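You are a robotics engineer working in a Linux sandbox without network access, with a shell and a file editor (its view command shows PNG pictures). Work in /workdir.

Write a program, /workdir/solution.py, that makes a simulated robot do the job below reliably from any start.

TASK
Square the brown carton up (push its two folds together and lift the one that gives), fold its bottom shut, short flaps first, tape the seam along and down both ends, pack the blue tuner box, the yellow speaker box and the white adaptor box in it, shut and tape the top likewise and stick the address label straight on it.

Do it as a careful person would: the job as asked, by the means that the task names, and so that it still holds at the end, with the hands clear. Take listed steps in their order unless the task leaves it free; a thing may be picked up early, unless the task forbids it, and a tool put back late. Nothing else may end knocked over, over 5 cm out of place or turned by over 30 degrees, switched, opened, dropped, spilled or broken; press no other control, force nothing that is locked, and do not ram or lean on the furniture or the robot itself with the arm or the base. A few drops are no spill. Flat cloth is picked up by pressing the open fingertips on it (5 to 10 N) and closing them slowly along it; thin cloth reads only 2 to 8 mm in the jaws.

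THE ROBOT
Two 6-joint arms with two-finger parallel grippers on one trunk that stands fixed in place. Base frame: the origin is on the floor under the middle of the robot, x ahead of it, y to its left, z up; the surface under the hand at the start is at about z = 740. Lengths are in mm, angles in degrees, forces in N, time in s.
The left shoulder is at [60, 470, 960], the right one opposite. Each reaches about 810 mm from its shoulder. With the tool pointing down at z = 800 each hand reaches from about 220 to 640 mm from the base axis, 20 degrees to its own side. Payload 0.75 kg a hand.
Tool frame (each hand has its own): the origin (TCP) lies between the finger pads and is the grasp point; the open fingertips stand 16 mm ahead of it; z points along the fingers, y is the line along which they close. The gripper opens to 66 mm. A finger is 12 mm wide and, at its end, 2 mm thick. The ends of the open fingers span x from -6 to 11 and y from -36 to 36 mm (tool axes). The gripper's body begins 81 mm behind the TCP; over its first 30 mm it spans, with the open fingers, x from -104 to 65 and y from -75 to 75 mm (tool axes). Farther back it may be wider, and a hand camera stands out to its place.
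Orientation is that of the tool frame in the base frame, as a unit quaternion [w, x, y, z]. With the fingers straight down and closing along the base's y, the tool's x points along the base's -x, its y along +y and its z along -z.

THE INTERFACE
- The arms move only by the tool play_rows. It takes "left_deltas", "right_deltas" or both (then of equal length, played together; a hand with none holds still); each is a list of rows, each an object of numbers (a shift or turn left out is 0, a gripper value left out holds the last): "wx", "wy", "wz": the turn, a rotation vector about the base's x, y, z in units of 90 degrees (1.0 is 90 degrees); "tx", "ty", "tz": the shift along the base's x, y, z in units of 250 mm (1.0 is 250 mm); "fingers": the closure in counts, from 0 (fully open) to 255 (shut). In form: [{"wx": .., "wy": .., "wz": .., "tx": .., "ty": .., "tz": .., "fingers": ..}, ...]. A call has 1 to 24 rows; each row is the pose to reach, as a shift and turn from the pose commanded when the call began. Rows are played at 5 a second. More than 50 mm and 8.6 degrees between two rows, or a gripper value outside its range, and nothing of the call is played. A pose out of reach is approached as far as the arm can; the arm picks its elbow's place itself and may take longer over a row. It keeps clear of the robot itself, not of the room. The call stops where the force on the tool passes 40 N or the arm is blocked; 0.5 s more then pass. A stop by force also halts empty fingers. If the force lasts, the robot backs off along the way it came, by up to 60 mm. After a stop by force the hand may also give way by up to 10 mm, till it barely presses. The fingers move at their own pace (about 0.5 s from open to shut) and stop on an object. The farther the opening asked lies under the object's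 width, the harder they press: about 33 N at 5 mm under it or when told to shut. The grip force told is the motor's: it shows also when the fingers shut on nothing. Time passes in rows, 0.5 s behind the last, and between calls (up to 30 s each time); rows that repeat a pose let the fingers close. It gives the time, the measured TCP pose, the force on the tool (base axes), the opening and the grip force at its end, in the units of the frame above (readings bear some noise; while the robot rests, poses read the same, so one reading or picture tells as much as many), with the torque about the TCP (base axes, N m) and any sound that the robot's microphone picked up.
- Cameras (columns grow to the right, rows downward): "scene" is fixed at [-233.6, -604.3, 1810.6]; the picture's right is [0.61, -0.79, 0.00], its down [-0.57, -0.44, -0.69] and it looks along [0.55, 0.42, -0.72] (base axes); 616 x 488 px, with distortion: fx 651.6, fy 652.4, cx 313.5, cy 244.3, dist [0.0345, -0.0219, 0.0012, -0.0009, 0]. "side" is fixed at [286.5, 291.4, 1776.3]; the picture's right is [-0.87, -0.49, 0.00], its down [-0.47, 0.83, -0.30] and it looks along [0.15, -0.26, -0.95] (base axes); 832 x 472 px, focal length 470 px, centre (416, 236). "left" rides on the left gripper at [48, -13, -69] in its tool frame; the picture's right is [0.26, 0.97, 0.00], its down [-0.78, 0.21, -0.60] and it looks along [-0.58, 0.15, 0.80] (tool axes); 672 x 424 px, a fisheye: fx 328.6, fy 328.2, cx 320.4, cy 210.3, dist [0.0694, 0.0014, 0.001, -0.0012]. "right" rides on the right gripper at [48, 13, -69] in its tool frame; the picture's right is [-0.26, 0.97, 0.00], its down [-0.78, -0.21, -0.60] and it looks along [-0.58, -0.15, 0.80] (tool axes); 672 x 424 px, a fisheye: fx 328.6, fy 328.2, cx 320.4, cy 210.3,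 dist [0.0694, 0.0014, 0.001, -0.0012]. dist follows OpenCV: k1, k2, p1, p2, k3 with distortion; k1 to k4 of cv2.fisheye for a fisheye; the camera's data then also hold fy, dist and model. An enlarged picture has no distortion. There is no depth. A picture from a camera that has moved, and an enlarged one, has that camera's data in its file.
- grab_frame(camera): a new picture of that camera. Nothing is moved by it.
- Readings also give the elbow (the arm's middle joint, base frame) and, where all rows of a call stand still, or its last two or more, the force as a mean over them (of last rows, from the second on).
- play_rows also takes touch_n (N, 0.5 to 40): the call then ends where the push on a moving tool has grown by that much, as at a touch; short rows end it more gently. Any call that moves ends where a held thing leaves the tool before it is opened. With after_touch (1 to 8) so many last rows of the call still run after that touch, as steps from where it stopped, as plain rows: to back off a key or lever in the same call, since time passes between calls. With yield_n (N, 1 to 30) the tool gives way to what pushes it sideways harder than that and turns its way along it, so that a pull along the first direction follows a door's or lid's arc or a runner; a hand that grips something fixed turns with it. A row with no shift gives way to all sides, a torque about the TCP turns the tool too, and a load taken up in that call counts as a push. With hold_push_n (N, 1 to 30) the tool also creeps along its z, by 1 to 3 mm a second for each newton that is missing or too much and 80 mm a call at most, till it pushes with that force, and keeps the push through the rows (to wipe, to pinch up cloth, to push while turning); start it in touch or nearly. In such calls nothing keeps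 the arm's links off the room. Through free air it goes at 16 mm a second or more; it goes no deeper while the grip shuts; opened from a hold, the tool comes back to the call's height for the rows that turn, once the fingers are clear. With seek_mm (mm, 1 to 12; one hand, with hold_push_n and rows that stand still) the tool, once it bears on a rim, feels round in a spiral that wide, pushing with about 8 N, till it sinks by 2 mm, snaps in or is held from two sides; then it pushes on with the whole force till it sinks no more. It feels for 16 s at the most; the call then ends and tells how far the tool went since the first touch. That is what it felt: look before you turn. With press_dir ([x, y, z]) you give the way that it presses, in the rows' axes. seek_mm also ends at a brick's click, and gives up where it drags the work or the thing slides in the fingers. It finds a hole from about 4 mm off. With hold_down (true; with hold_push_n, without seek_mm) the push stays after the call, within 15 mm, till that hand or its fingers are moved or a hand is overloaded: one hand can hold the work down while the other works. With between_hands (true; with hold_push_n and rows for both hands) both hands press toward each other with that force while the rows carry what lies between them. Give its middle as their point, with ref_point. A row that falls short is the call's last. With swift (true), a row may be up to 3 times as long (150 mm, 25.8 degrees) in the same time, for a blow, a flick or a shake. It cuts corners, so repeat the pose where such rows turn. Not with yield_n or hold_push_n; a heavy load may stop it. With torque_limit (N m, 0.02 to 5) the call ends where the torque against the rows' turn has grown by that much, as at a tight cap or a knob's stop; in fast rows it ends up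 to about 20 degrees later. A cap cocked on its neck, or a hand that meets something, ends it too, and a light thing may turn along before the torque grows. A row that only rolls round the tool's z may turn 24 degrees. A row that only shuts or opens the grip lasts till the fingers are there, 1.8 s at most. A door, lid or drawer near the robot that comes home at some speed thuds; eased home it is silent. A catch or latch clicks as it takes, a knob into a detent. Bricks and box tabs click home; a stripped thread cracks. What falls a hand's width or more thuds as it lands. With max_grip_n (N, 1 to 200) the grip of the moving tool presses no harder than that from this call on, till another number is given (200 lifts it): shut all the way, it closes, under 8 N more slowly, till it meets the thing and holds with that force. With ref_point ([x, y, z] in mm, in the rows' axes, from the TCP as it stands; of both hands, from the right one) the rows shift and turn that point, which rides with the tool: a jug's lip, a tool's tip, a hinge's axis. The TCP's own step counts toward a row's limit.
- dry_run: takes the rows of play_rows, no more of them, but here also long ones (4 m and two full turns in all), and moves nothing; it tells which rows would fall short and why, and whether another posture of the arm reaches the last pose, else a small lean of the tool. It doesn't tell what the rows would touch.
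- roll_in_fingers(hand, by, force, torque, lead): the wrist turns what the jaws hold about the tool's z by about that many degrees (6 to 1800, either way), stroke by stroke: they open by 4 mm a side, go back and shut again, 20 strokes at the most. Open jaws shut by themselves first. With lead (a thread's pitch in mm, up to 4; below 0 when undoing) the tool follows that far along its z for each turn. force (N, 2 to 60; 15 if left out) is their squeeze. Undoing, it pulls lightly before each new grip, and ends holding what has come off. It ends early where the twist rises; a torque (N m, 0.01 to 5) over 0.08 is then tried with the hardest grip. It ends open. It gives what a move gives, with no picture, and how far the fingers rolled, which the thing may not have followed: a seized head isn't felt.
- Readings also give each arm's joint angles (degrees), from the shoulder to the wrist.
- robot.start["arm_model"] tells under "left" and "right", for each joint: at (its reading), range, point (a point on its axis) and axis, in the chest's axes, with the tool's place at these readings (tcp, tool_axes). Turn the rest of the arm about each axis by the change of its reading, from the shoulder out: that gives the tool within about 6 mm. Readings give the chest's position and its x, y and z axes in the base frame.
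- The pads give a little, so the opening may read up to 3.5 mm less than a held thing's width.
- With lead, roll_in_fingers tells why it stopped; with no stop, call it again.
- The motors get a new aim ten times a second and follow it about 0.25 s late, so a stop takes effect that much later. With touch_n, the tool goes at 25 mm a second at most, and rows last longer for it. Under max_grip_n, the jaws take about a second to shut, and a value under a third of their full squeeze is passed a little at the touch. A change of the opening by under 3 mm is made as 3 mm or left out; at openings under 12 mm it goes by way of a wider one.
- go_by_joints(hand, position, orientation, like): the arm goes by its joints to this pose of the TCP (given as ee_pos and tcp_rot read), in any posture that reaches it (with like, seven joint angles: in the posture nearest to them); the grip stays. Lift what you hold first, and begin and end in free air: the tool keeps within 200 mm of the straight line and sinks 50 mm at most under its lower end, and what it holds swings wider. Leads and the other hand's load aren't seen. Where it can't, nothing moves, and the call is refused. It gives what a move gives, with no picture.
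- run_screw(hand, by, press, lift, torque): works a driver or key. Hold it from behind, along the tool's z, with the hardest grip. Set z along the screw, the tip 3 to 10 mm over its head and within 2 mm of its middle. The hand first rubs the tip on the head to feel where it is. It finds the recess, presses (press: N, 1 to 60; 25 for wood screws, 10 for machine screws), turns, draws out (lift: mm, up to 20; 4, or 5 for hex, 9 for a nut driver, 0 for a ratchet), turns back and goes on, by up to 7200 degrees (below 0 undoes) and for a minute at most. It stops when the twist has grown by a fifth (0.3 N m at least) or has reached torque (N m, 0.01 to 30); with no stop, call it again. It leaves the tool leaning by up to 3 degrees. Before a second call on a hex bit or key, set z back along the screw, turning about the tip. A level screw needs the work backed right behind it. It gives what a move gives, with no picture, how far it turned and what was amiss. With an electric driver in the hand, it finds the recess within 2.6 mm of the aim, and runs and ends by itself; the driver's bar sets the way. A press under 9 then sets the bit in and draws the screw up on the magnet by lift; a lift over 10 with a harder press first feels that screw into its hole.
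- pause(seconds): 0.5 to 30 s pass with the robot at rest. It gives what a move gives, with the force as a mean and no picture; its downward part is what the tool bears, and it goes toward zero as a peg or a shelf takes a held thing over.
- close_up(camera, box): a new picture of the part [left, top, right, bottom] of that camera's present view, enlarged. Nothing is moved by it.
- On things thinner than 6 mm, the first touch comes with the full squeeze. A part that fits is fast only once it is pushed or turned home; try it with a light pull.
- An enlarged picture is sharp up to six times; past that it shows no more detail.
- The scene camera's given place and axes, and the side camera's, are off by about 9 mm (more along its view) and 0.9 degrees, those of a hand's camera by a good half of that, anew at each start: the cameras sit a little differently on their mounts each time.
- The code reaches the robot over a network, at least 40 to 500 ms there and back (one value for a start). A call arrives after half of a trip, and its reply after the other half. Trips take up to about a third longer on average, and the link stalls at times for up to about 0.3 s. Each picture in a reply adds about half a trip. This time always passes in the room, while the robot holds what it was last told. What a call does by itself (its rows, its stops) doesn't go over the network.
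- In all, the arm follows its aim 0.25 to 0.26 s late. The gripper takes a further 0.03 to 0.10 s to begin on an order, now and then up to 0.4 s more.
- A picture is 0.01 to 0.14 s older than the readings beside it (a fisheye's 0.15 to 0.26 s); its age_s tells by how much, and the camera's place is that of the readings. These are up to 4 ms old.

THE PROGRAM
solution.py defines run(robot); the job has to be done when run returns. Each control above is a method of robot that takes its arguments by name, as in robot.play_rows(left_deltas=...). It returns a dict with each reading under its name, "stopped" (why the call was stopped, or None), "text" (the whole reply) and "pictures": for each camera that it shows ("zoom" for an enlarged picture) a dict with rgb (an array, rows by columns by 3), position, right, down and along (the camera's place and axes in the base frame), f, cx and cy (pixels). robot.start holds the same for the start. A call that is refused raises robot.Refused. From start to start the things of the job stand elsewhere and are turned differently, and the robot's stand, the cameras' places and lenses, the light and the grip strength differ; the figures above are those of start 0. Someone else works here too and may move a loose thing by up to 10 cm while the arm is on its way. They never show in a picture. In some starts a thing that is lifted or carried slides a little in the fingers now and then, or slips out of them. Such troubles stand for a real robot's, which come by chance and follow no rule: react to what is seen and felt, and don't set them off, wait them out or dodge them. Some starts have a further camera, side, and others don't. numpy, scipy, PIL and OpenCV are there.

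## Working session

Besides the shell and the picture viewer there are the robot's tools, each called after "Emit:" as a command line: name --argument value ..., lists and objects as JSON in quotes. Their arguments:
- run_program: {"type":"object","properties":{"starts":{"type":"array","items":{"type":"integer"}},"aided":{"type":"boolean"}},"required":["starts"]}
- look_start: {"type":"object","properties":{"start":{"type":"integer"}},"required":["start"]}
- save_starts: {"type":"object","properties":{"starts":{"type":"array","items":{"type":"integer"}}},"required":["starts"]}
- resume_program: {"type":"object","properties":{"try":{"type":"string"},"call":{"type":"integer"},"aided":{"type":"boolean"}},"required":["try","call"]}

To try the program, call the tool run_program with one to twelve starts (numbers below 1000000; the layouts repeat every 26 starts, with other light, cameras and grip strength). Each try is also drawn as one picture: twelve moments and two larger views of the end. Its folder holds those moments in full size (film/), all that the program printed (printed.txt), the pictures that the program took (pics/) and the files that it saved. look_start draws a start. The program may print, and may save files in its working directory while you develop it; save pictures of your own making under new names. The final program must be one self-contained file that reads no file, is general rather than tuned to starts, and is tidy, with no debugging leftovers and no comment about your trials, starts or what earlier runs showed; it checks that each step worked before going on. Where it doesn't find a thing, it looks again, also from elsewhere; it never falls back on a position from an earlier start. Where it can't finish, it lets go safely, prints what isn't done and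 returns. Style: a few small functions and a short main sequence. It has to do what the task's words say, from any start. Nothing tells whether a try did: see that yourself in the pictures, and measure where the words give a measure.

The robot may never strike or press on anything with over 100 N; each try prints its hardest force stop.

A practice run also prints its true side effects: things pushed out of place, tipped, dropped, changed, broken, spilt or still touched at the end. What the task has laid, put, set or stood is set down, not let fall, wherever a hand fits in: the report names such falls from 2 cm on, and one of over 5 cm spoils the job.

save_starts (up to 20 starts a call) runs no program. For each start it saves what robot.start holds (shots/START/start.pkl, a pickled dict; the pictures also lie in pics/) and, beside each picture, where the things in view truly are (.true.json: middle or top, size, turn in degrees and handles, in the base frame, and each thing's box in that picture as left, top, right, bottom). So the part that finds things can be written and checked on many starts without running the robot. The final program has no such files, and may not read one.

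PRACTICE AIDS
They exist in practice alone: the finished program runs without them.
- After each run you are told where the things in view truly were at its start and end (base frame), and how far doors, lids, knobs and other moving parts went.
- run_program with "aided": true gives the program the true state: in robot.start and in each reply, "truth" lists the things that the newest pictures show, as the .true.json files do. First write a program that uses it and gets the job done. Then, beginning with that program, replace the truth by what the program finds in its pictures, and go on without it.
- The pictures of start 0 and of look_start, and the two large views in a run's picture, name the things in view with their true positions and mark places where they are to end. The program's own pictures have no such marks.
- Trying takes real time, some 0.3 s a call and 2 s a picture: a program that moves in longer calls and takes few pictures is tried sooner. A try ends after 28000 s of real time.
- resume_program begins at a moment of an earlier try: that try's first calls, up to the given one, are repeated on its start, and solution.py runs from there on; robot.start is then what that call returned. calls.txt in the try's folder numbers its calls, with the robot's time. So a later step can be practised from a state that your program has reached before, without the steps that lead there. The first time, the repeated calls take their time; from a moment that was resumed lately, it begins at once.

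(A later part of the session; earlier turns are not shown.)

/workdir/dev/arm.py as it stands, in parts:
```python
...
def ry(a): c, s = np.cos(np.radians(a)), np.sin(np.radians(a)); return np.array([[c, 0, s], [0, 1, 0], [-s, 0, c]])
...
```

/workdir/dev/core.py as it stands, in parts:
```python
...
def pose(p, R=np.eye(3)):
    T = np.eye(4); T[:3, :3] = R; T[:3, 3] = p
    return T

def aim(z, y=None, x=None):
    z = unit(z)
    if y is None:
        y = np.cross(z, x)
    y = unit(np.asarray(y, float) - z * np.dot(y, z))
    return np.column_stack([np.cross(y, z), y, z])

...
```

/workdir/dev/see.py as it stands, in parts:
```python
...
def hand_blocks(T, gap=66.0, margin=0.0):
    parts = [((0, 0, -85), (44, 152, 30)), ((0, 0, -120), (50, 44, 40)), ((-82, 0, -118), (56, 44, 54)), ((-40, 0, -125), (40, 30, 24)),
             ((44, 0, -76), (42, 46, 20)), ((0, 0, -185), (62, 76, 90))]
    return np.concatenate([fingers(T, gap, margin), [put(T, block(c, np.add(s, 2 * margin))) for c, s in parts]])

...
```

```bash
cd /workdir/dev; cat see.py steps.py dbg.py fake.py
```

```text
from arm import *
from scipy.optimize import least_squares

TABLE = 740.0
CUBE = np.array([[x, y, z] for x in (-1, 1) for y in (-1, 1) for z in (-1, 1)], float)
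EDGES = [(i, i | b) for i in range(8) for b in (1, 2, 4) if not i & b]
FLAP = 86.5

def block(centre, size, R=np.eye(3)):
    return (CUBE * np.asarray(size) / 2) @ R.T + centre

def carton(wall=90.0, bottom=(0, 0, 0, 0), top=(0, 0, 0, 0)):
    """Corners of the twelve panels. x runs from bottom to top, y along the seam, z from front to back wall.
    Flap angles are given front, left, back, right."""
    lean = 170 * np.array([0, -np.cos(np.radians(wall)), np.sin(np.radians(wall))])
    ring = [np.array([0, -120., -85]), np.array([0, 120., -85])]
    ring += [ring[1] + lean, ring[0] + lean]
    out = []
    for i in range(4):
        a, b = ring[i], ring[(i + 1) % 4]
        along = unit(b - a); inward = np.cross(X, along)
        mid, width, half = (a + b) / 2 - 2 * inward, np.linalg.norm(b - a), (50.7, 46.7)[i % 2]
        out.append(block(mid, [2 * half, width, 4], np.column_stack([X, along, inward])))
        for end, angle in ((-1, bottom[i]), (1, top[i])):
            d = end * X * np.cos(np.radians(angle)) + inward * np.sin(np.radians(angle))
            out.append(block(mid + end * half * X + d * FLAP / 2, [FLAP, width - 6, 4], np.column_stack([d, along, np.cross(d, along)])))
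    return np.array(out)

def cam_pose(pic):
    u, _, v = np.linalg.svd(np.column_stack([pic['right'], pic['down'], pic['along']]))
    return pose(pic['position'], u @ v)

def placed(pic, T):
    return dict(pic, position=T[:3, 3], right=T[:3, 0], down=T[:3, 1], along=T[:3, 2])

def nudge(x):
    return pose(x[:3], Rot.from_rotvec(np.radians(x[3:6])).as_matrix())

def chroma(rgb):
    l = np.log(rgb.astype(np.float32) + 8)
    return np.stack([l[..., 0] - l[..., 1], l[..., 1] - l[..., 2]], -1)

def paint(pic, solids, scale=1):
    """Mask of these blocks in the picture."""
    mask = np.zeros(np.multiply(pic['rgb'].shape[:2], scale), np.uint8)
    s = np.linspace(0, 1, 7)[:-1, None]
    for c in solids:
        for face in ((0, 1, 3, 2), (4, 5, 7, 6), (0, 1, 5, 4), (2, 3, 7, 6), (0, 2, 6, 4), (1, 3, 7, 5)):
            P = np.vstack([c[a] + (c[b] - c[a]) * s for a, b in zip(face, face[1:] + face[:1])])
            cv2.fillPoly(mask, [np.round(np.clip((project(pic, P) + 0.5) * scale - 0.5, -3e4, 3e4) * 8).astype(np.int32)], 1, shift=3)
    return mask

def outline(pic, solids, step=8):
    """Points on the blocks' common outline: weights over their corners, pixels and outward normals."""
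    corners = solids.reshape(-1, 3); rows = []
    for k in range(len(solids)):
        for i, j in EDGES:
            i, j = 8 * k + i, 8 * k + j; n = int(np.linalg.norm(corners[i] - corners[j]) / step)
            rows += [(i, j, (m + 0.5) / n) for m in range(n)]
    i, j, s = map(np.array, zip(*rows))
    W = np.zeros((len(s), len(corners))); W[np.arange(len(s)), i] = 1 - s; W[np.arange(len(s)), j] = s
    P = W @ corners; p = project(pic, P)
    t = project(pic, P + 0.01 * (corners[j] - corners[i])) - p
    n = np.c_[-t[:, 1], t[:, 0]] / (np.linalg.norm(t, axis=1)[:, None] + 1e-9)
    mask = paint(pic, solids, 3).astype(np.float32)
    inside = lambda d: sample(mask, (p + d * n + 0.5) * 3 - 0.5)
    n *= np.where(inside(2) > inside(-2), -1, 1)[:, None]
    keep = (inside(0.7) < 0.3) & (inside(3) < 0.1) & (inside(-1.5) > 0.9)
    return W[keep], p[keep], n[keep]

def fingers(T, gap=66.0, margin=0.0):
    """The two fingers as blocks."""
    out = []
    for s in (1, -1):
        y = gap / 2
        c = [[x, s * b, z] for xs, z, ys in (((-30, 27), -50, (y + 4, y + 25)), ((-6, 8), 17, (y, y + 3))) for x in xs for b in ys]
        c = np.array(c, float); c += margin * np.sign(c - np.repeat([c[:4].mean(0), c[4:].mean(0)], 4, 0)) + margin * np.outer([0] * 4 + [1] * 4, Z)
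        out.append(put(T, c))
    return np.array(out)


def hand_blocks(T, gap=66.0, margin=0.0):
    parts = [((0, 0, -85), (44, 152, 30)), ((0, 0, -120), (50, 44, 40)), ((-82, 0, -118), (56, 44, 54)), ((-40, 0, -125), (40, 30, 24)),
             ((44, 0, -76), (42, 46, 20)), ((0, 0, -185), (62, 76, 90))]
    return np.concatenate([fingers(T, gap, margin), [put(T, block(c, np.add(s, 2 * margin))) for c, s in parts]])

def arm_blocks(h, q, gap=66.0, margin=0.0):
    shoulder, elbow, wrist, F, T = links(h, q)
    upper = rz(-SIDE[h] * q[0]) @ ry(q[1])
    return np.concatenate([hand_blocks(T, gap, margin), [block((elbow + wrist) / 2, np.add([340, 80, 80], 2 * margin), F),
                           block(shoulder + upper @ [25, 0, 150], np.add([100, 90, 360], 2 * margin), upper)]])

def likeness(view, colour, spread=(0.12, 0.2)):
    return np.exp(-(((view['chroma'] - colour) / spread) ** 2).sum(-1)).astype(np.float32)

def main_colour(view, mask, colour, spread=(0.12, 0.2)):
    """The commonest colour near the expected one within the mask."""
    c = view['chroma'][(mask > 0) & (view['clear'] > 0)]
    for k in (1.3, 0.8, 0.5):
        near = c[(np.abs(c - colour) < k * np.array(spread)).all(1)]
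        if len(near) < 30: break
        colour = np.median(near, 0)
    return colour

def edge_hits(view, solids, like, reach, step=8):
    """Where the blocks' outline really lies: corner weights, pixels and normals of the edges found within reach."""
    W, p, n = outline(view, solids, step)
    s = np.arange(-reach - 3, reach + 3.01, 0.5); uv = p[:, None] + n[:, None] * s[:, None]
    a, clear, rgb = sample(like, uv), sample(view['clear'], uv), sample(view['smooth'], uv)
    r = np.linalg.norm(rgb[:, 8:-4] - rgb[:, 4:-8], axis=-1) * np.clip(a[:, :-12] - a[:, 12:], 0, 1) * clear[:, :-12] * clear[:, 12:]
    k = r.argmax(1); good = (r.max(1) > 6) & (k > 0) & (k < r.shape[1] - 1)
    i, k = np.nonzero(good)[0], k[good]
    fine = (r[i, k - 1] - r[i, k + 1]) / (2 * (r[i, k - 1] - 2 * r[i, k] + r[i, k + 1]) - 1e-9)
    return W[i], p[i] + n[i] * (s[6:-6][k] + 0.5 * fine)[:, None], n[i], int((sample(view['clear'], p) > 0.99).sum())

def misses(view, solids, hits):
    W, target, normal, _ = hits
    return ((project(view, W @ solids.reshape(-1, 3)) - target) * normal).sum(1)

def fit(views, likes, model, sigma, reaches, step=8, start=None):
    """Adjusts x, from zero and within about sigma, till the outlines of model(x) = [(view, blocks), ...] lie on the edges seen.
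    Gives x and, for each view, the share of the outline that was found."""
    x = np.zeros(len(sigma)) if start is None else start
    for reach in reaches:
        hits = [edge_hits(v, s, like, reach, step) for (v, s), like in zip(model(x), likes)]
        scale = max(0.7, reach / 5)
        def cost(x):
            r = np.concatenate([misses(v, s, h) for (v, s), h in zip(model(x), hits)]) / scale
            return np.r_[np.sign(r) * np.sqrt(np.log1p(r * r)) * 0.5, x / sigma]
        x = least_squares(cost, x, x_scale=sigma, max_nfev=12).x
    return x, [(np.abs(misses(v, s, h)) < 1.5).sum() / max(h[3], 20) for (v, s), h in zip(model(x), hits)]

def search(view, like, frame, size, span, turns, cell=3.0):
    """The best place for a rectangle of this colour on the frame's x-y plane, and the share of it that matches."""
    half = np.hypot(*size) / 2 + span; us = np.arange(-half, half, cell)
    U, V = np.meshgrid(us, us, indexing='ij'); best = (-np.inf, None)
    for a in turns:
        F = frame @ pose([0, 0, 0], rz(a))
        uv = project(view, put(F, np.stack([U, V, 0 * U], -1).reshape(-1, 3)))
        score = ((sample(like, uv) - 0.4) * sample(view['clear'], uv)).reshape(U.shape)
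        r = cv2.boxFilter(score, -1, (round(size[1] / cell) | 1, round(size[0] / cell) | 1), borderType=cv2.BORDER_CONSTANT)
        r[np.hypot(U, V) > span] = -1
        i, j = np.unravel_index(r.argmax(), r.shape)
        if r[i, j] > best[0]: best = (r[i, j], F @ pose([us[i], us[j], 0]))
    return best[1], best[0] / 0.6
from bot import *

BROWN = np.array([0.22, 0.38])
PARK = np.array([0, -20, 105, 0, 80, 0.])
SURVEY = np.array([[19, -32, 123, 27, 80, -6], [94, -26, 145, -70, 57, -26], [74, -7, 128, -27, 32, 87],
                   [45, 7, 95, 16, 66, 8], [1, 42, 77, 73, 98, 67], [-1, 3, 143, 85, 66, -20]], float)
BIAS = np.r_[1.5, 1.5, 1.5, 3, 3, 3, 4, 4, 4, 0.4, 0.4, 0.4, 0.7, 0.7, 0.7, 0.7]
FLAT_TOP = pose([0, -85, -77])

def level(p, yaw=0.0):
    return pose(p, rz(yaw))

def yaw_of(T):
    return np.degrees(np.arctan2(T[1, 0], T[0, 0]))

def solve_bias(b, views):
    """Both arms' joint offsets and camera mounts, and the flat carton's place, from several views of it."""
    flat = carton(2.0); likes, cams = [], []
    area = level([430, -20, TABLE + 12])
    for v in views:
        colour = main_colour(v, paint(v, [put(area, block([0, 0, 0], [240, 380, 1]))]), BROWN)
        likes.append(likeness(v, colour))
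    spots = [search(v, like, area, (272, 410), 200, np.arange(-24, 25, 3), 5.0)[0] for v, like in zip(views, likes)]
    area = level(np.median([s[:3, 3] for s in spots], 0), np.median([yaw_of(s) for s in spots]))
    C = area @ np.linalg.inv(FLAT_TOP); hits = []
    for v, like in zip(views, likes):
        T = area @ np.linalg.inv(search(v, like, area, (272, 410), 70, np.arange(-8, 9, 2))[0]) @ cam_pose(v)
        x, _ = fit([v], [like], lambda x: [(placed(v, T @ nudge(x)), put(C, flat))], np.array([30, 30, 30, 4, 4, 4.]), (18, 12, 7, 4))
        hits.append(edge_hits(placed(v, T @ nudge(x)), put(C, flat), like, 3))
    def model(x):
        bias = {'left': x[:16], 'right': x[16:32]}; solids = put(C @ level([x[32], x[33], 0], x[34]), flat)
        return [(placed(v, fk(v['hand'], v['read'] + b.error(v['hand'], v['read'], bias[v['hand']])) @ b.mount[v['hand']] @ nudge(bias[v['hand']][6:12])), solids) for v in views]
    sigma = np.r_[BIAS, BIAS, 30, 30, 5]
    x = least_squares(lambda x: np.concatenate([misses(v, s, h) / 3 for (v, s), h in zip(model(x), hits)] + [x / sigma]), np.zeros(35), x_scale=sigma, loss='soft_l1', max_nfev=12).x
    x, found = fit(views, likes, model, sigma, (6, 3), start=x)
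    return {'left': x[:16], 'right': x[16:32]}, C @ level([x[32], x[33], 0], x[34]), found

def calibrate(b):
    views = []
    for q in SURVEY:
        b.move(left=q, right=q, free=0.7)
        b.move(left=q, right=q)
        views += [b.look(h) for h in SIDE]
    bias, C, found = solve_bias(b, views)
    b.say('found', np.round(found, 2), 'C', C[:3, 3], yaw_of(C), '\n', bias)
    for h in SIDE:
        b.bias[h] = bias[h]; b.q[h] = b.q[h] + b.error(h, b.q[h])
    return C, views

def truth_line(b):
    t = b.truth; s = []
    c = t.get('brown carton')
    if c: s.append('C %s yaw %s tilt %s' % (c['centre'], c['yaw'], c['tilt']))
    for n, v in t.items():
        if 'now' in v: s.append("%s=%.1f" % (''.join(w[0] for w in n.split()[2:]), v['now']))
    b.say("   TRUTH", ' '.join(s))

def peek(b, cam='scene', p=None, mm=260):
    pic = b.robot.start['pictures'].get(cam)
    if p is None: b.shot(cam)
    else: b.shot(cam, around(pic, p, mm))
    truth_line(b)

def tool(tip, z, y=None, x=None, ahead=17):
    R = aim(z, y, x)
    return pose(np.asarray(tip, float) - ahead * R[:, 2], R)

import pickle, os, traceback
def keep(b, name, **extra):
    """State for resume_program."""
    b.say('KEEP', name, 'call', b.calls)
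    pickle.dump(({k: getattr(b, k) for k in ('q', 'drag', 'cmd', 'bias', 'mount', 'calls', 'truth')}, extra, {k: v for k, v in b.last.items() if k != 'pictures'}), open(name + '.pkl', 'wb'))

def restore(b, path):
    state, extra, b.last = pickle.load(open(path, 'rb'))
    for k, v in state.items(): setattr(b, k, v)
    return extra

def slim(v):
    return {k: x for k, x in v.items() if k not in ('smooth', 'chroma', 'clear')}

SCENE = {}
def cams(run='009_start7'):
    import json
    for c in ('scene', 'side'):
        d = json.load(open(f'/workdir/runs/{run}/pics/000_{c}.json'))
        d = {k: (np.array(v) if isinstance(v, list) else v) for k, v in d.items()}
        d['rgb'] = cv2.imread(f'/workdir/runs/{run}/pics/000_{c}.png'); SCENE[c] = d

def peek(b, cam='scene', p=None, mm=260):
    if p is None: b.shot(cam)
    else: b.shot(cam, around(SCENE.get(cam) or b.robot.start['pictures'][cam], p, mm))
    truth_line(b)
cosd = lambda a: np.cos(np.radians(a))
sind = lambda a: np.sin(np.radians(a))
def gunline(b, h='right'):
    g = b.truth.get('red tape gun'); T = b.at(h)
    if g: b.say('   GUN', g['centre'], 'yaw', g['yaw'], 'tilt', g['tilt'], g['size'], 'in tool: centre', put(np.linalg.inv(T), g['centre']), 'handle', put(np.linalg.inv(T), g['handles'][0]))
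    b.say('   OTHER', [t for n, t in b.truth.items() if 'tape' in n and 'gun' not in n])
def gun_at(K, p, beta, go=-X):
    back = go * cosd(beta) + Z * sind(beta); z = np.cross(Z, go); x = -back
    return pose(p, np.column_stack([x, np.cross(z, x), z])) @ np.linalg.inv(K)
def droop(d, c):
    return pose(c, np.column_stack([[-cosd(d), 0, sind(d)], Y, [-sind(d), 0, -cosd(d)]])) @ pose([142.5, -51.5, 1])
NAMES = ('front', 'left', 'back', 'right')
def true_carton(b, guess=None):
    """C, wall, bottom, top from the truth; angles not in view keep their last values."""
    t = b.truth; s = b.__dict__.setdefault('ts', dict(wall=2.0, bottom=[0] * 4, top=[0] * 4))
    for n in ('left', 'right', 'back'):
        w = t.get('brown carton %s wall' % n)
        if w: s['wall'] = w['now'] if n != 'back' else 180 - w['now']
    seen = ''
    for e in ('bottom', 'top'):
        for i, n in enumerate(NAMES):
            f = t.get('brown carton %s %s flap' % (n, e))
            if f: s[e][i] = f['now']
            seen += ' %s%.0f' % ('' if i else e[0] + ':', f['now']) if f else ' %s-' % ('' if i else e[0] + ':')
    M = carton(s['wall'], s['bottom'], s['top']).mean(1); A, B = [], []
    for i, n in enumerate(NAMES):
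        for k, name in enumerate(('brown carton %s wall' % n if i else 'brown carton', 'brown carton %s bottom flap' % n, 'brown carton %s top flap' % n)):
            if name in t: A.append(M[3 * i + k]); B.append(t[name]['centre'])
    if len(A) < 4: b.say('   TRUE too few', seen); return None, s
    A, B = np.array(A), np.array(B); R = Rot.align_vectors(B - B.mean(0), A - A.mean(0))[0].as_matrix()
    C = pose(B.mean(0) - R @ A.mean(0), R)
    b.say('   TRUE mid', put(C, M[::3].mean(0)).round(), 'x', (100 * R[:, 0]).round(), 'y', (100 * R[:, 1]).round(), 'wall %.1f' % s['wall'], seen, 'res %.1f' % np.abs(put(C, A) - B).max())
    return C, s

def watch(b, p=(420, 0, 860), mm=260, cam='scene'):
    b.shot(cam, around(SCENE.get(cam) or b.robot.start['pictures'][cam], p, mm))
    return true_carton(b)

def panel(i, wall=90.0, end=-1, angle=0.0):
    """Frame of a flap in the carton's frame: origin mid-hinge, x out along the flap, z toward its inner face."""
    lean = 170 * np.array([0, -np.cos(np.radians(wall)), np.sin(np.radians(wall))])
    ring = [np.array([0, -120., -85]), np.array([0, 120., -85])]; ring += [ring[1] + lean, ring[0] + lean]
    a, c = ring[i], ring[(i + 1) % 4]; inward = np.cross(X, unit(c - a))
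    d = end * X * cosd(angle) + inward * sind(angle); n = inward * cosd(angle) - end * X * sind(angle)
    return pose((a + c) / 2 - 2 * inward + end * (50.7, 46.7)[i % 2] * X, np.column_stack([d, np.cross(n, d), n]))
def show_ik(h, poses, q=None):
    q = np.array([0, 0, 0, 0, 60, 0.]) if q is None else q
    for T in poses:
        n = ik(h, T, q); print('  ik', T[:3, 3].round(), (100 * T[:3, 2]).round(), n if n is None else n.round())
        q = q if n is None else n
def stood(p, yaw=0.0):
    """Carton frame, bottom up, y along +Y."""
    return pose([p[0], p[1], TABLE + 137.2], rz(yaw) @ np.column_stack([-Z, Y, X]))
def poke(C, i, a, r, tilt, off=2.0, end=-1, yaw=0):
    F = C @ panel(i, 90, end, a); inward = rz(yaw) @ C[:3, :3] @ panel(i, 90, end, 0)[:3, 2]
    return tool(put(F, [r, 0, -off]), -Z * cosd(tilt) + inward * sind(tilt), x=inward)
def up(T, d): return pose([0, 0, d]) @ T
def back(T, d): return T @ pose([0, 0, -d])
def goto(b, h, poses, **k):
    q = posture(h, poses, b.q[h])
    if q is None: show_ik(h, poses); raise ValueError('no posture')
    return b.move(**{h: q}, free=1, **k)
def gun_grip(d, gx=-50):
    """Roller frame in the tool, flipped grip."""
    K = droop(d, [0, 0, 0]); pivot = put(K @ np.linalg.inv(pose([142.5, -51.5, 1])), [gx, -17, -4])
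    return pose([0, 0, 0], rz(180)) @ pose([0, 0, 5] - pivot) @ K
def gunline(b, h='right'):
    g = b.truth.get('red tape gun'); I = np.linalg.inv(b.at(h))
    if g:
        c, k = put(I, g['centre']), put(I, g['handles'][0]); d = c - k
        b.say('   GUN', g['centre'], 'yaw', g['yaw'], 'tilt', g['tilt'], 'in tool', c, k, 'droop %.1f twist %.1f' % (np.degrees(np.arctan2(d[2], d[0])), np.degrees(np.arctan2(-d[1], np.hypot(d[0], d[2]))) - 10.3))
    o = [t for n, t in b.truth.items() if 'tape' in n and 'gun' not in n]
    if o: b.say('   OTHER', o)
def gun_true(b, h='right'):
    """Roller frame in the tool from the truth (flipped grip)."""
    g = b.truth['red tape gun']; I = np.linalg.inv(b.at(h))
    c, k = put(I, g['centre']), put(I, g['handles'][0]); d = c - k
    return pose(c, rz(180) @ droop(np.degrees(np.arctan2(d[2], d[0])), [0, 0, 0])[:3, :3]) @ pose([142.5, -51.5, 1])
def names(b):
    b.say('   NAMES', [n for n in b.truth if 'brown carton' not in n])
def gun_true(b, h='right', twist=True):
    """Roller frame in the tool from the truth (flipped grip)."""
    g = b.truth['red tape gun']; I = np.linalg.inv(b.at(h))
    c, k = put(I, g['centre']), put(I, g['handles'][0]); d = unit(c - k)
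    Rm = lambda x: rz(180 + x[1]) @ droop(x[0], [0, 0, 0])[:3, :3]
    x = least_squares(lambda x: Rm(x) @ unit([93.5, 17, 0]) - d, [0, 0]).x
    b.dt = x
    return pose(c, Rm(x)) @ pose([142.5, -51.5, 1])
def roller(b, C, top=52.7):
    if 'red tape gun' not in b.truth: return
    T = b.at('right') @ gun_true(b); p = put(np.linalg.inv(C), T[:3, 3]); hd = -C[:3, :3].T @ T[:3, 0]; s = np.sign(C[2, 0])
    b.say('   ROLLER y %.0f up %.0f side %.0f beta %.0f droop %.1f twist %.1f' % (p[1], s * p[0] - top, p[2], np.degrees(np.arctan2(s * hd[0], hd[1])), *b.dt), [t for n, t in b.truth.items() if 'tape' in n and 'gun' not in n] or '')
def cam_at(b, h, eye, at, down=-Z):
    """Tool pose that puts the hand's camera at eye looking at a point."""
    z = unit(np.asarray(at, float) - eye); return pose(eye, aim(z, y=down)) @ np.linalg.inv(b.mount[h])
FAKE_OK = 'fake' not in os.getcwd()
"""Offline check of solution.py: follows the rows exactly, no physics. usage: fake.py [state.pkl]"""
import sys, os, pickle, importlib.util, numpy as np
os.makedirs('/tmp/fake', exist_ok=True); os.chdir('/tmp/fake')
spec = importlib.util.spec_from_file_location('sol', '/workdir/solution.py'); S = importlib.util.module_from_spec(spec); spec.loader.exec_module(S)
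start = pickle.load(open('/workdir/shots/7/start.pkl', 'rb'))
class Fake:
    class Refused(Exception): pass
    def __init__(s): s.start = start
    def grab_frame(s, camera): return {'truth': list(s.bot.truth.values()) if hasattr(s, 'bot') else [], 'pictures': {camera: start['pictures'].get(camera, start['pictures']['scene'])}}
    def close_up(s, camera, box): return s.grab_frame(camera)
    def pause(s, seconds): return s.bot.last
fake = Fake()
from scipy.spatial import cKDTree
def cloud(blocks):
    t = np.linspace(0, 1, 8); w = np.array([[(a if i & 4 else 1 - a) * (b if i & 2 else 1 - b) * (c if i & 1 else 1 - c) for i in range(8)] for a in t for b in t for c in t if {a, b, c} & {0, 1}])
    return (w @ blocks).reshape(-1, 3)
def dist(P, c, size, yaw):
    d = np.abs((P - c) @ S.rz(yaw)) - np.array(size) / 2
    return (np.linalg.norm(np.maximum(d, 0), axis=1) + np.minimum(d.max(1), 0)).min()
OBST = {'blue': ([547, 318, 768], [120, 50, 40], -86), 'yellow': ([452, 317, 766], [110, 42, 36], -89), 'white': ([352, 316, 772], [140, 54, 48], -92),
        'oboard': ([442, 317, 744], [220, 340, 8], -89), 'feeder': ([539, -356, 786], [118, 120, 75], -95)}
def play(self, paths, fingers={}, free=False, push={}, **kw):
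    fake.bot = self; self.calls += 1; last = dict(self.last); msg = ''
    for h, path in paths.items():
        self.q[h] = q = path[-1]
        last[h + '_joint angles'] = np.insert(q - self.error(h, q), 2, 0)
        if fingers.get(h) is not None: last[h + '_finger_gap'] = 66 * (1 - fingers[h] / 255)
        P = np.concatenate([cloud(S.hand_blocks(S.fk(h, p), last[h + '_finger_gap'])) for p in path])
        low = min(S.hand_blocks(S.fk(h, p), last[h + '_finger_gap'])[2:, :, 2].min() for p in path)
        near = min((dist(P, *o), n) for n, o in OBST.items())
        W = np.concatenate([cloud(S.arm_blocks(h, p)[:-1]) for p in path]); body = np.maximum(W[:, 0] - 190, W[:, 2] - 838).min()
        if body < 20: msg += ' BODY %.0f' % body
        msg += ' %s q %s low %.0f tip %.0f %s %.0f' % (h[0], q.round(), low - 740, P[:, 2].min() - 740, near[1], near[0])
    if len(paths):
        A, B = (cloud(S.arm_blocks(h, self.q[h])) for h in S.SIDE)
        msg += ' | %.0f' % cKDTree(A).query(B)[0].min()
    last['stopped'] = None; self.last = last
    self.say('  #%d n=%d' % (self.calls, len(path)) + msg)
    return True
S.Bot.play = play
S.Bot.say = lambda self, *a: print(*a)
S.peek = lambda *a, **k: None
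S.keep = lambda *a, **k: None
S.run(fake)
```

```bash
cd /workdir/dev
cat e16.py; echo; echo ------; cat e26.py
```

```text
def run(robot):
    b = Bot(robot); restore(b, '/workdir/runs/025_start7/short.pkl'); cams()
    C, s = true_carton(b); G = stood([410, 0], 48)
    def nip(i, d): return tool(put(C @ panel(i), [-d, 0, 0]) + 6 * C[:3, 2], -Z * cosd(12) + C[:3, 2] * sind(12), x=-C[:3, 2])
    b.move(left=up(b.want('left'), 30), right=up(b.want('right'), 30), lf=0, rf=0, free=1)
    b.move(left=nip(1, -100), right=nip(3, -100), free=1)
    b.move(left=nip(1, -40), right=nip(3, -40), free=1)
    b.move(left=nip(1, 30), right=nip(3, 30), mm=10); watch(b)
    for f in (150, 200, 216):
        b.move(left=[nip(1, 30)] * 2, right=[nip(3, 30)] * 2, lf=f, rf=f); watch(b)
    b.move(left=[nip(1, 30)] * 3, right=[nip(3, 30)] * 3, lf=0, rf=0)
    b.move(left=nip(1, -100), right=nip(3, -100), mm=15); C, s = watch(b)
    keep(b, 'nipped')
    grip = lambda C: tool(put(C @ panel(0), [86.5 - 25, 0, 0]), -Z * cosd(25) + C[:3, 1] * sind(25), x=C[:3, 1])
    b.move(left=pose([380, 300, 1080], b.want('left')[:3, :3]), right=up(b.want('right'), 40), rf=100, free=1)
    goto(b, 'right', [up(grip(C), 60), grip(C), grip(G)])
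    b.move(right=grip(C), mm=15); b.move(right=[grip(C)] * 3, rf=255)
    b.move(right=[up(grip(C), 12)] + [up(grip(blend(C, G, t)), 12) for t in (.33, .66, 1)], mm=12, deg=4); b.move(right=grip(G), mm=5)
    b.move(right=[grip(G)] * 3, rf=100); b.move(right=up(grip(G), 70), mm=15)
    C, s = watch(b); C = C if gap(C, G)[0] < 25 and gap(C, G)[1] < 15 else G
    def both(*ps, **k): return dict(left=[poke(C, 2, *p, yaw=50, **k) for p in ps], right=[poke(C, 0, *p, yaw=40, **k) for p in ps])
    for h in SIDE: goto(b, h, both((0, 130, 40), (0, 65, 40), (90, 60, 40), off=30)[h], lf=255, rf=255)
    b.move(**both((0, 65, 40), off=25), free=1)
    b.move(**both((0, 65, 40), (20, 65, 40)), mm=8); watch(b)
    b.move(**both((45, 65, 40)), mm=8); watch(b)
    b.move(**both((70, 62, 40), (90, 60, 40)), mm=8); watch(b)
    b.move(**both((100, 60, 40)), mm=8); watch(b)
    b.move(**both((70, 62, 40), (45, 65, 40), (25, 120, 40)), mm=10); C2, s = watch(b); C = C2 if gap(C2, C)[0] < 25 and gap(C2, C)[1] < 15 else C
    keep(b, 'long', C=C)
    N = level([421, -473, 777], -5); R = N[:3, :3]
    H = lambda z: pose(put(N, [-50, -17, z]), R @ rz(-9) @ aim(-Z, -Y))
    go = C[:3, 1]
    hold = lambda z: tool(put(C, [-52.7 - z, 85, 0]), -Z * cosd(43) - go * sind(43), x=go)
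    b.move(left=up(b.want('left'), 30), right=pose([380, -330, 1050], b.want('right')[:3, :3]), lf=0, rf=60, free=1)
    goto(b, 'left', [hold(100), hold(0)])
    b.move(left=hold(0), mm=8); watch(b)
    keep(b, 'held', C=C)

------
def flip(b, C, to, xp=24):
    go = C[:3, 1]; P0 = put(C, [xp, 0, 0]); yaw = np.degrees(np.arctan2(-go[0], go[1]))
    def held(th, z, t):
        return pose(P0 * [1, 1, 0] + t * (np.r_[to[:2], 0] - P0 * [1, 1, 0]) + z * Z, rz(t * (to[2] - yaw)) @ turn(go, th)) @ pose(-P0)
    def L(M, p, d=0, s=1): return M @ C @ tool([xp, 124 + d + 6 * abs(sind(p)), 0], [sind(p), -cosd(p), 0], y=[0, 0, s])
    def R(M, d=0):
        g = M[:3, :3] @ go; k = np.clip(-g[0] / 0.73, 0, 1); p = 36 + 9 * k
        return tool(put(M @ C, [xp, -124 - d - 4, 0]), rz(-25 * k) @ g * cosd(p) - Z * sind(p), x=-g)
    z0, z1 = P0[2], TABLE + 52.7 + xp
    for sg, s in ((1, 1), (-1, 1), (1, -1), (-1, -1)):
        steps = [(held(0, z0, 0), 62), (held(0, 890, 0.1), 62), (held(0, 925, 0.7), 55), (held(0, 930, 1), 25)] + [(held(sg * a, 930, 1), 25 - a / 3) for a in (45, 90, 135, 180)] + [(held(sg * 180, z1, 1), -45)]
        I = np.eye(4); path = [up(L(I, 62, 40, s), 90), L(I, 62, 30, s)] + [L(M, p, 0, s) for M, p in steps]
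        q = posture('left', path, b.q['left'])
        if q is not None: break
    b.move(left=q, right=posture('right', [up(R(I, 40), 90), R(I, 30)] + [R(M) for M, p in steps], b.q['right']), lf=0, rf=255, free=1)
    b.move(left=L(I, 62, 30, s), right=R(I, 30), mm=20, free=1); b.move(left=L(I, 62, 15, s), right=R(I, 15), mm=8, free=1)
    b.move(left=L(I, 62, 0, s), right=R(I), mm=6)
    b.move(left=[L(I, 62, 0, s)] * 6, right=[R(I)] * 6, lp=-14 * go, rp=14 * go); watch(b)
    for M, p in steps[1:]:
        g = M[:3, :3] @ go
        b.move(left=L(M, p, 0, s), right=R(M), lp=-14 * g, rp=14 * g, mm=12, deg=5); c, _ = watch(b)
        if FAKE_OK and c is not None and gap(c, M @ C)[0] > 25: b.say('LOST'); return C
    b.move(left=[L(M, p, 0, s)] * 6, right=[R(M)] * 6, lp=0 * g, rp=0 * g)
    b.move(left=L(M, p, 25, s), right=R(M, 25), mm=10); b.move(left=up(L(M, p, 45, s), 150), right=up(R(M, 45), 150), mm=25); watch(b)
    return M @ C

def run(robot):
    b = Bot(robot); e = restore(b, '/workdir/runs/035_start7/ready.pkl'); C, K = e['C'], e['K']; cams(); b.load['right'] = 0.37
    go, side = C[:3, 1], C[:3, 2]; top = put(C, [-52.7, 0, 0])
    def G(y, z, be, tw=0):
        T = gun_at(K, top + go * y + Z * z, be, go); return pose(T[:3, 3], turn(side, tw) @ T[:3, :3])
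    def look():
        c, s = watch(b, top, 230); roller(b, c if c is not None and FAKE_OK else C)
    b.tip['right'] = K[:3, 3]
    hold = lambda z, y=70: tool(put(C, [-52.7 - z, y, 0]), -Z * cosd(43) - go * sind(43), x=go)
    b.move(right=G(-150, -55, 94), mm=10, deg=4)
    b.move(right=[G(-138, -55, 94, 3)], rp=4 * go, mm=6); b.move(right=[G(-138, -55, 94, 15)], rp=5.5 * go, deg=4); look()
    b.move(right=G(-138, -2, 94, 20), rp=6 * go + 2 * Z, mm=6); look()
    b.move(right=G(-138, -2, 92, 2), rp=1.5 * go + 2 * Z, deg=4)
    b.move(right=[G(-135, 12, 90), G(-126, 22, 90)], rp=2 * go + 2 * Z, mm=4); look()
    b.move(right=[G(-119, 18, 90), G(-114, 12.5, 90)], rp=2 * go - 3 * Z, mm=4); b.move(right=[G(-95, 12.5, 90)], rp=2 * go - 9 * Z, mm=5); look()
    b.move(right=G(-10, 12.5, 90), mm=10); look()
    if np.linalg.norm(b.at('right')[:2, 3] - b.want('right')[:2, 3]) > 12: return
    hold = lambda z, y=85: tool(put(C, [-52.7 - z, y, 0]), -Z * cosd(43) - go * sind(43), x=go)
    lean = unit(side + 0.45 * go)
    pin = lambda z: tool(top + side * 64 + go * 20 + Z * z, -Z * cosd(55) - lean * sind(55), x=lean)
    b.move(left=[hold(15), hold(40, 110)], mm=12); b.move(left=pin(40), lf=255, free=1); b.move(left=pin(-16), mm=8)
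    keep(b, 'half', C=C, K=K)
    b.move(right=[G(90, 12.5, 90), G(115, 12.5, 86)], mm=8); look()
    b.move(right=[G(126, 14, 82), G(138, 10, 76)], rp=2 * go, mm=4); look()
    b.move(right=[G(138, 6, 55), G(134, 2, 40)], rp=0 * Z, mm=6, deg=4); look()
    b.move(right=[G(132, 2, 40, -9)], rp=-5.5 * go, deg=2); look(); b.move(right=G(132, -46, 40, -14), rp=-6.5 * go, mm=6); look()
    b.move(right=[G(132, -46, 48, -12), G(134, -46, 58, -10)], mm=6, deg=2); look()
    b.move(right=G(138, -46, 52), rp=0 * Z, deg=3)
    b.move(right=G(160, -46, 50), mm=8); b.move(left=pin(30), mm=10); b.move(left=PARK, lf=0, free=1)
    T = b.want('right'); w = put(T, [0, 0, -199.8]); U = lambda a: pose(w, turn(np.cross(side, Z), a)) @ pose(-w) @ T
    b.move(right=[U(30), U(60)], deg=4)
    A = lambda e: np.array([10, -30, 120, 0, -e, 0.])
    b.move(right=A(20), mm=25); b.move(right=A(-75), deg=5)
    T = cam_at(b, 'left', top + go * 290 + side * 50 + Z * 40, top + go * 110 - Z * 40, down=Z)
    goto(b, 'left', [T]); b.shot('left', [220, 110, 420, 310]); b.move(left=PARK, free=1)
    N = level([421, -473, 777], -5); R = N[:3, :3]
    tip = put(N, [153, -17, -29])
    H = lambda a, z=0: pose(tip + R @ ry(a) @ [-203, 0, 25 + z * 0] + Z * z, R @ rz(-6) @ aim(-Z, -Y))
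    goto(b, 'right', [H(48, 120), H(48), H(0)], mm=25)
    b.move(right=H(48, 30), mm=15, free=1)
    b.move(right=[H(48), H(40), H(30), H(20), H(10), H(0)], mm=8)
    b.move(right=[H(0)] * 3, rf=60); b.load['right'] = 0; b.move(right=H(0, 200), mm=20)
    T = cam_at(b, 'right', top - go * 250 - side * 120 + Z * 40, top - go * 120 - Z * 30, down=Z)
    goto(b, 'right', [T]); b.shot('right', [200, 90, 440, 330])
    c, s = watch(b, top, 230); C = c if c is not None and FAKE_OK else C
    keep(b, 'laid', C=C)
    C = flip(b, C, (410, 20, 0))
    keep(b, 'upright', C=C)
```

```bash
cd /workdir/dev; cat e7.py; echo -----; cat e11.py; echo -----; cat e13.py; echo -----; cat e14.py; echo ----; cat e17.py
```

```text
def run(robot):
    b = Bot(robot); C = restore(b, '/workdir/runs/009_start7/cal.pkl')['C']; cams()
    G = C @ pose([0, 0, -89]); R = C[:3, :3]
    P = lambda *p: put(G, p); V = lambda *v: R @ np.array(v, float)
    L = lambda y, z, a=25: tool(P(18, y, z), V(0, -sind(a), -cosd(a)), x=V(0, 1, -1))
    Rr = lambda y, z, a=0: tool(P(0, y, z), V(0, sind(a), -cosd(a)), x=V(0, 1, 0))
    S = lambda y, z: tool(P(0, y, z), -Z, y=V(0, 1, 0))
    b.move(left=S(130, 70), lf=255, free=1)
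    b.move(left=S(130, 15), mm=15, free=1)
    b.move(left=S(130, 2), mm=5)
    b.move(left=S(75, 2), mm=8)
    b.move(left=S(85, 60))
    b.move(left=L(85, 60, 30))
    peek(b, 'side', P(0, -80, 50), 300)
    G = G @ pose([0, -50, 0])
    b.move(left=L(134, 25, 30), right=Rr(-308, 70), rf=255, free=1)
    b.move(left=L(136, 10, 30), right=Rr(-308, 15), mm=15, free=1)
    b.move(left=L(134, -2, 30), right=Rr(-308, 2), mm=5)
    b.move(left=L(128, -2, 30), right=Rr(-300, 2), mm=5)
    v = b.look('right'); v = b.look('left')
    for k, up, a in ((10, 0, 0), (18, 3, 0), (22, 10, 0), (24, 20, 0), (24, 40, 5), (24, 70, 15)):
        if not b.move(left=L(128 - k, -2, 30), right=Rr(-300 + k, 2 + up, a), mm=4): break
        peek(b, 'side', P(0, -80, 50), 300)
    keep(b, 'half')
-----
def run(robot):
    b = Bot(robot); restore(b, '/workdir/runs/014_start7/half.pkl'); cams()
    C, s = true_carton(b); R = C[:3, :3]; V = lambda *v: R @ np.array(v, float)
    F = C @ panel(2, s['wall'])
    P = lambda d, up=0: tool(put(F, [86.5 - d, 0, 0]) + V(0, 76, up - 12), -Z, y=X)
    b.move(left=pose([380, 330, 1000], aim(-Z, Y)), right=pose([330, -280, 1020], b.want('right')[:3, :3]), rf=255, free=1)
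    b.move(right=posture('right', [P(-25, 80), P(-25), P(85)], b.q['right']), free=1)
    b.move(right=P(-25), free=1); b.move(right=P(80), mm=12); b.move(right=[P(65), P(55, 80)], mm=20)
    C, s = watch(b)
    if C[0, 3] < 440: C = pose([85, 0, 0]) @ C
    R = C[:3, :3]; F = C @ panel(2, s['wall']); P = 27; W = 20
    z = V(cosd(W) * cosd(P), sind(W) * cosd(P), -sind(P))
    n = V(sind(P), 0, cosd(P))
    T = lambda d: tool(put(F, [86.5 - 28, 0, 0]) + V(0, 70, 18) - d * z, z, y=-n)
    def held(a, lift, dx):
        pivot = put(C, [137, 0, -89]); M = pose(pivot + [dx, 0, lift]) @ pose([0, 0, 0], turn(R[:, 1], a)) @ pose(-pivot)
        return M @ T(0)
    b.move(right=posture('right', [pose([0, 0, 60]) @ T(50), T(50), T(0), held(0, 40, 0), held(45, 50, -150), held(70, 30, -220)], b.q['right']), rf=0, free=1)
    b.move(right=T(50), free=1)
    b.move(right=T(0), mm=15); watch(b)
    b.move(right=[T(0)] * 3, rf=255); watch(b)
    b.move(right=held(0, 60, 0), mm=12); watch(b)
    b.move(right=[held(20, 60, -50), held(45, 60, -150)], mm=20); watch(b)
    b.move(right=[held(65, 60, -220)], mm=20); watch(b)
    keep(b, 'hang')
-----
def stood(p, yaw=0.0):
    """Carton frame, bottom up, y along +Y."""
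    return pose([p[0], p[1], TABLE + 137.2], rz(yaw) @ np.column_stack([-Z, Y, X]))
def run(robot):
    b = Bot(robot); restore(b, '/workdir/runs/023_start7/hang.pkl'); cams()
    C, s = true_carton(b); K = np.linalg.inv(C) @ b.want('right')
    G = stood([420, 40])
    b.move(right=pose([0, 0, 20]) @ G @ K, mm=15); b.move(right=G @ K, mm=6); C, s = watch(b)
    b.move(right=[G @ K] * 3, rf=100)
    T = b.want('right'); b.move(right=pose(T[:3, 3] - 50 * T[:3, 2], T[:3, :3]), mm=15); C, s = watch(b)
    keep(b, "stand"); C = C if gap(C, G)[0] < 30 else G
    def grip(C, wall, i, up=0):
        side = 1 if i == 0 else -1
        F = C @ panel(i, wall); y = C[:3, 1]
        return tool(put(F, [86.5 - 25, 0, 0]) + side * 80 * y + up * Z, -Z * cosd(35) - side * y * sind(35), x=-side * y)
    w0 = s['wall']
    def both(w, up=0):
        M = C @ pose([0, 85 * (cosd(w) - cosd(w0)), -85 * (sind(w) - sind(w0))]) 
        return dict(left=grip(M, w, 0, up), right=grip(M, w, 2, up))
    a = both(w0, 60)
    b.move(**{h: posture(h, [a[h]] + [both(w)[h] for w in (w0, 90, 150)], b.q[h]) for h in SIDE}, lf=100, rf=100, free=1)
    b.move(**a, free=1)
    b.move(**both(w0), mm=15); watch(b)
    b.move(**{h: [T] * 3 for h, T in both(w0).items()}, lf=255, rf=255); watch(b)
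    for ws in ((45, 60, 75, 90), (105, 120), (135, 145)):
        b.move(**{h: [both(w, 5)[h] for w in ws] for h in SIDE}, mm=10); watch(b)
    keep(b, 'over', C=C, w0=w0)
    b.move(**{h: [both(w, 5)[h] for w in (135, 120, 105, 90)] for h in SIDE}, mm=10); b.move(**both(90), mm=5); watch(b)
    keep(b, 'square', C=C, w0=w0)
    b.move(**{h: [T] * 3 for h, T in both(90).items()}, lf=0, rf=0); watch(b)
    b.move(**both(90, 70), mm=15); watch(b)
    keep(b, 'free')
-----
def poke(C, i, a, r, tilt, off=2.0, end=-1):
    F = C @ panel(i, 90, end, a); inward = C[:3, :3] @ panel(i, 90, end, 0)[:3, 2]
    return tool(put(F, [r, 0, -off]), -Z * cosd(tilt) + inward * sind(tilt), x=inward)
def run(robot):
    b = Bot(robot); restore(b, '/workdir/runs/024_start7/free.pkl'); cams()
    C, s = true_carton(b)
    def both(*ps, **k): return dict(left=[poke(C, 1, *p, **k) for p in ps], right=[poke(C, 3, *p, **k) for p in ps])
    b.move(**both((0, 130, 35), off=30), lf=255, rf=255, free=1)
    b.move(**both((0, 65, 35), off=25), free=1)
    b.move(**both((0, 65, 35), (20, 65, 35), (45, 65, 35)), mm=10); watch(b)
    b.move(**both((70, 62, 30), (100, 60, 25)), mm=10); watch(b)
    b.move(**both((70, 62, 30), (45, 65, 35), (10, 65, 35)), mm=10); watch(b)
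    b.move(**both((45, 65, 35), (70, 62, 30), (100, 60, 25), (125, 60, 18)), mm=10); watch(b)
    b.move(**both((100, 60, 25), (70, 62, 30), (45, 65, 35), (25, 65, 35)), mm=10); watch(b)
    b.move(**both((45, 65, 35), (70, 62, 30), (100, 60, 25), (125, 60, 18), (145, 62, 10)), mm=10); watch(b)
    b.move(**both((125, 60, 18), (100, 60, 25), (70, 62, 30), (45, 65, 35), (25, 120, 35)), mm=10); watch(b)
    robot.pause(seconds=20); b.calls += 1; watch(b)
    keep(b, 'short', C=C)
----
def run(robot):
    b = Bot(robot); C = restore(b, '/workdir/runs/027_start7/held.pkl')['C']; cams()
    N = level([421, -473, 777], -5); R = N[:3, :3]
    H = lambda z: pose(put(N, [-50, -17, z]), R @ rz(-9) @ aim(-Z, -Y))
    go = C[:3, 1]
    hold = lambda z: tool(put(C, [-52.7 - z, 85, 0]), -Z * cosd(43) - go * sind(43), x=go)
    b.move(left=hold(-22), mm=8); watch(b)
    def see(mm=200): b.shot('scene', around(SCENE['scene'], put(b.at('right'), [40, 0, 0]), mm)); gunline(b)
    goto(b, 'right', [H(200), H(0)])
    b.move(right=H(80), free=1); b.move(right=H(-4), mm=20, free=1); b.move(right=H(-4), free=1)
    b.move(right=[H(-4)] * 4, rf=255)
    b.move(right=H(30), mm=8); b.move(right=H(100), mm=12); b.move(right=H(300), mm=16)
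    A = lambda e: np.array([10, -30, 120, 0, -e, 0.])
    b.move(right=A(-75), deg=5, free=1)
    b.move(right=A(55), deg=4); b.move(right=A(20), deg=4); see()
    K = gun_true(b) if FAKE_OK else gun_grip(-10); b.say('K', K[:3, 3], gun_grip(-10)[:3, 3])
    keep(b, 'gun', C=C, K=K)
    top = put(C, [-52.7, 0, 0])
    G = lambda y, z, be: gun_at(K, top + go * y + Z * z, be, go)
    path = [(-175, 80, 75), (-165, -55, 75), (-135, -55, 75), (-135, 11, 75), (-60, 11, 72), (0, 11, 70), (70, 11, 65), (135, 11, 58), (135, -55, 55), (165, -55, 55)]
    goto(b, 'right', [G(*p) for p in path], deg=4); see()
    K = gun_true(b) if FAKE_OK else K
    b.move(right=G(-160, -55, 75), mm=15, free=1); b.move(right=G(-160, -55, 75), free=1); see()
    keep(b, 'ready', C=C, K=K)
    def look():
        watch(b, top, 230); gunline(b); b.say('   ROLLER', (put(np.linalg.inv(C), (b.at('right') @ gun_true(b))[:3, 3]) + [52.7, 0, 0]).round(1) if 'red tape gun' in b.truth else '')
    b.move(right=G(-127, -55, 75), mm=6); look()
    b.move(right=G(-127, -15, 75), mm=8); look()
    b.move(right=[G(-128, 0, 75), G(-122, 3, 75), G(-100, 0, 74)], mm=5); look()
    b.move(right=G(-40, 0, 72), mm=10); look()
    b.shot('side', around(SCENE['side'], top, 250)); b.shot('left'); b.shot('right')
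    keep(b, 'mid', C=C, K=K)
FAKE_OK = 'fake' not in os.getcwd()
```

```bash
cd /workdir/dev; cat > /tmp/p.py <<'E'
import sys; sys.path.insert(0,'/workdir/dev')
from steps import *
t = np.linspace(0, 1, 12); w = np.array([[(a if i & 4 else 1 - a) * (b if i & 2 else 1 - b) * (c if i & 1 else 1 - c) for i in range(8)] for a in t for b in t for c in t if {a, b, c} & {0, 1}])
for zt in (34,40,70):
  for lam in (10,15,20,25,30,35):
    T=pose([0,0,zt], ry(lam)@aim(-Z,y=-Y))   # tool x = +X (stalk side +X)
    P=(w@hand_blocks(T,50)).reshape(-1,3)
    low=P[P[:,2]<182]; wall=P[P[:,2]<150]
    print(zt,lam,'flap',low[:,0].min().round(),low[:,0].max().round(),'stiff',wall[:,0].min().round(),wall[:,0].max().round())
E
python3 /tmp/p.py; python3 - <<'E'
import pickle
s=pickle.load(open('/workdir/shots/7/start.pkl','rb'))
import json
for t in json.load(open('/workdir/shots/7/pics/000_scene.true.json'))[:30] if False else []: print(t)
import glob; print(glob.glob('/workdir/shots/7/*')+glob.glob('/workdir/shots/7/pics/*'))
d=json.load(open(glob.glob('/workdir/shots/7/pics/*scene.true.json')[0]))
d=d if isinstance(d,list) else d.get('things',d)
for t in d:
    if 'carton' not in t['name']: print({k:v for k,v in t.items() if k!='box'})
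E
```

```text
34 10 flap -93.0 79.0 stiff -93.0 79.0
34 15 flap -83.0 85.0 stiff -78.0 85.0
34 20 flap -72.0 90.0 stiff -48.0 90.0
34 25 flap -61.0 101.0 stiff -29.0 95.0
34 30 flap -50.0 117.0 stiff -19.0 101.0
34 35 flap -38.0 139.0 stiff -15.0 115.0
40 10 flap -93.0 79.0 stiff -93.0 79.0
40 15 flap -83.0 85.0 stiff -58.0 85.0
40 20 flap -72.0 90.0 stiff -34.0 90.0
40 25 flap -61.0 98.0 stiff -20.0 95.0
40 30 flap -50.0 117.0 stiff -14.0 99.0
40 35 flap -38.0 134.0 stiff -15.0 110.0
70 10 flap -93.0 79.0 stiff -21.0 79.0
70 15 flap -63.0 85.0 stiff -16.0 85.0
70 20 flap -39.0 90.0 stiff -11.0 90.0
70 25 flap -24.0 95.0 stiff -13.0 95.0
70 30 flap -14.0 99.0 stiff -14.0 99.0
70 35 flap -15.0 115.0 stiff -15.0 103.0
['/workdir/shots/7/start.pkl', '/workdir/shots/7/pics', '/workdir/shots/7/pics/000_scene.png', '/workdir/shots/7/pics/000_left.json', '/workdir/shots/7/pics/000_left.png', '/workdir/shots/7/pics/000_side.true.json', '/workdir/shots/7/pics/000_scene.json', '/workdir/shots/7/pics/000_scene.true.json', '/workdir/shots/7/pics/000_right.true.json', '/workdir/shots/7/pics/000_right.png', '/workdir/shots/7/pics/000_left.true.json', '/workdir/shots/7/pics/000_side.json', '/workdir/shots/7/pics/000_right.json', '/workdir/shots/7/pics/000_side.png']
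{'name': 'blue tuner box', 'centre': [547.0, 318.0, 768.0], 'size': [120.0, 50.0, 40.0], 'yaw': -86.0, 'tilt': 0, 'foot_top_z': [748.0, 788.0]}
{'name': 'yellow speaker box', 'centre': [452.0, 317.0, 766.0], 'size': [110.0, 42.0, 36.0], 'yaw': -89.0, 'tilt': 0, 'foot_top_z': [748.0, 784.0]}
{'name': 'white adaptor box', 'centre': [352.0, 316.0, 772.0], 'size': [140.0, 54.0, 48.0], 'yaw': -92.0, 'tilt': 0, 'foot_top_z': [748.0, 796.0]}
{'name': 'address label', 'centre': [513.0, -354.0, 823.0], 'size': [76.0, 114.0, 0.0], 'yaw': -95.0, 'tilt': 0, 'foot_top_z': [822.0, 824.0]}
{'name': 'order board', 'centre': [442.0, 317.0, 744.0], 'size': [220.0, 340.0, 8.0], 'yaw': -89.0, 'tilt': 0, 'foot_top_z': [740.0, 748.0]}
```

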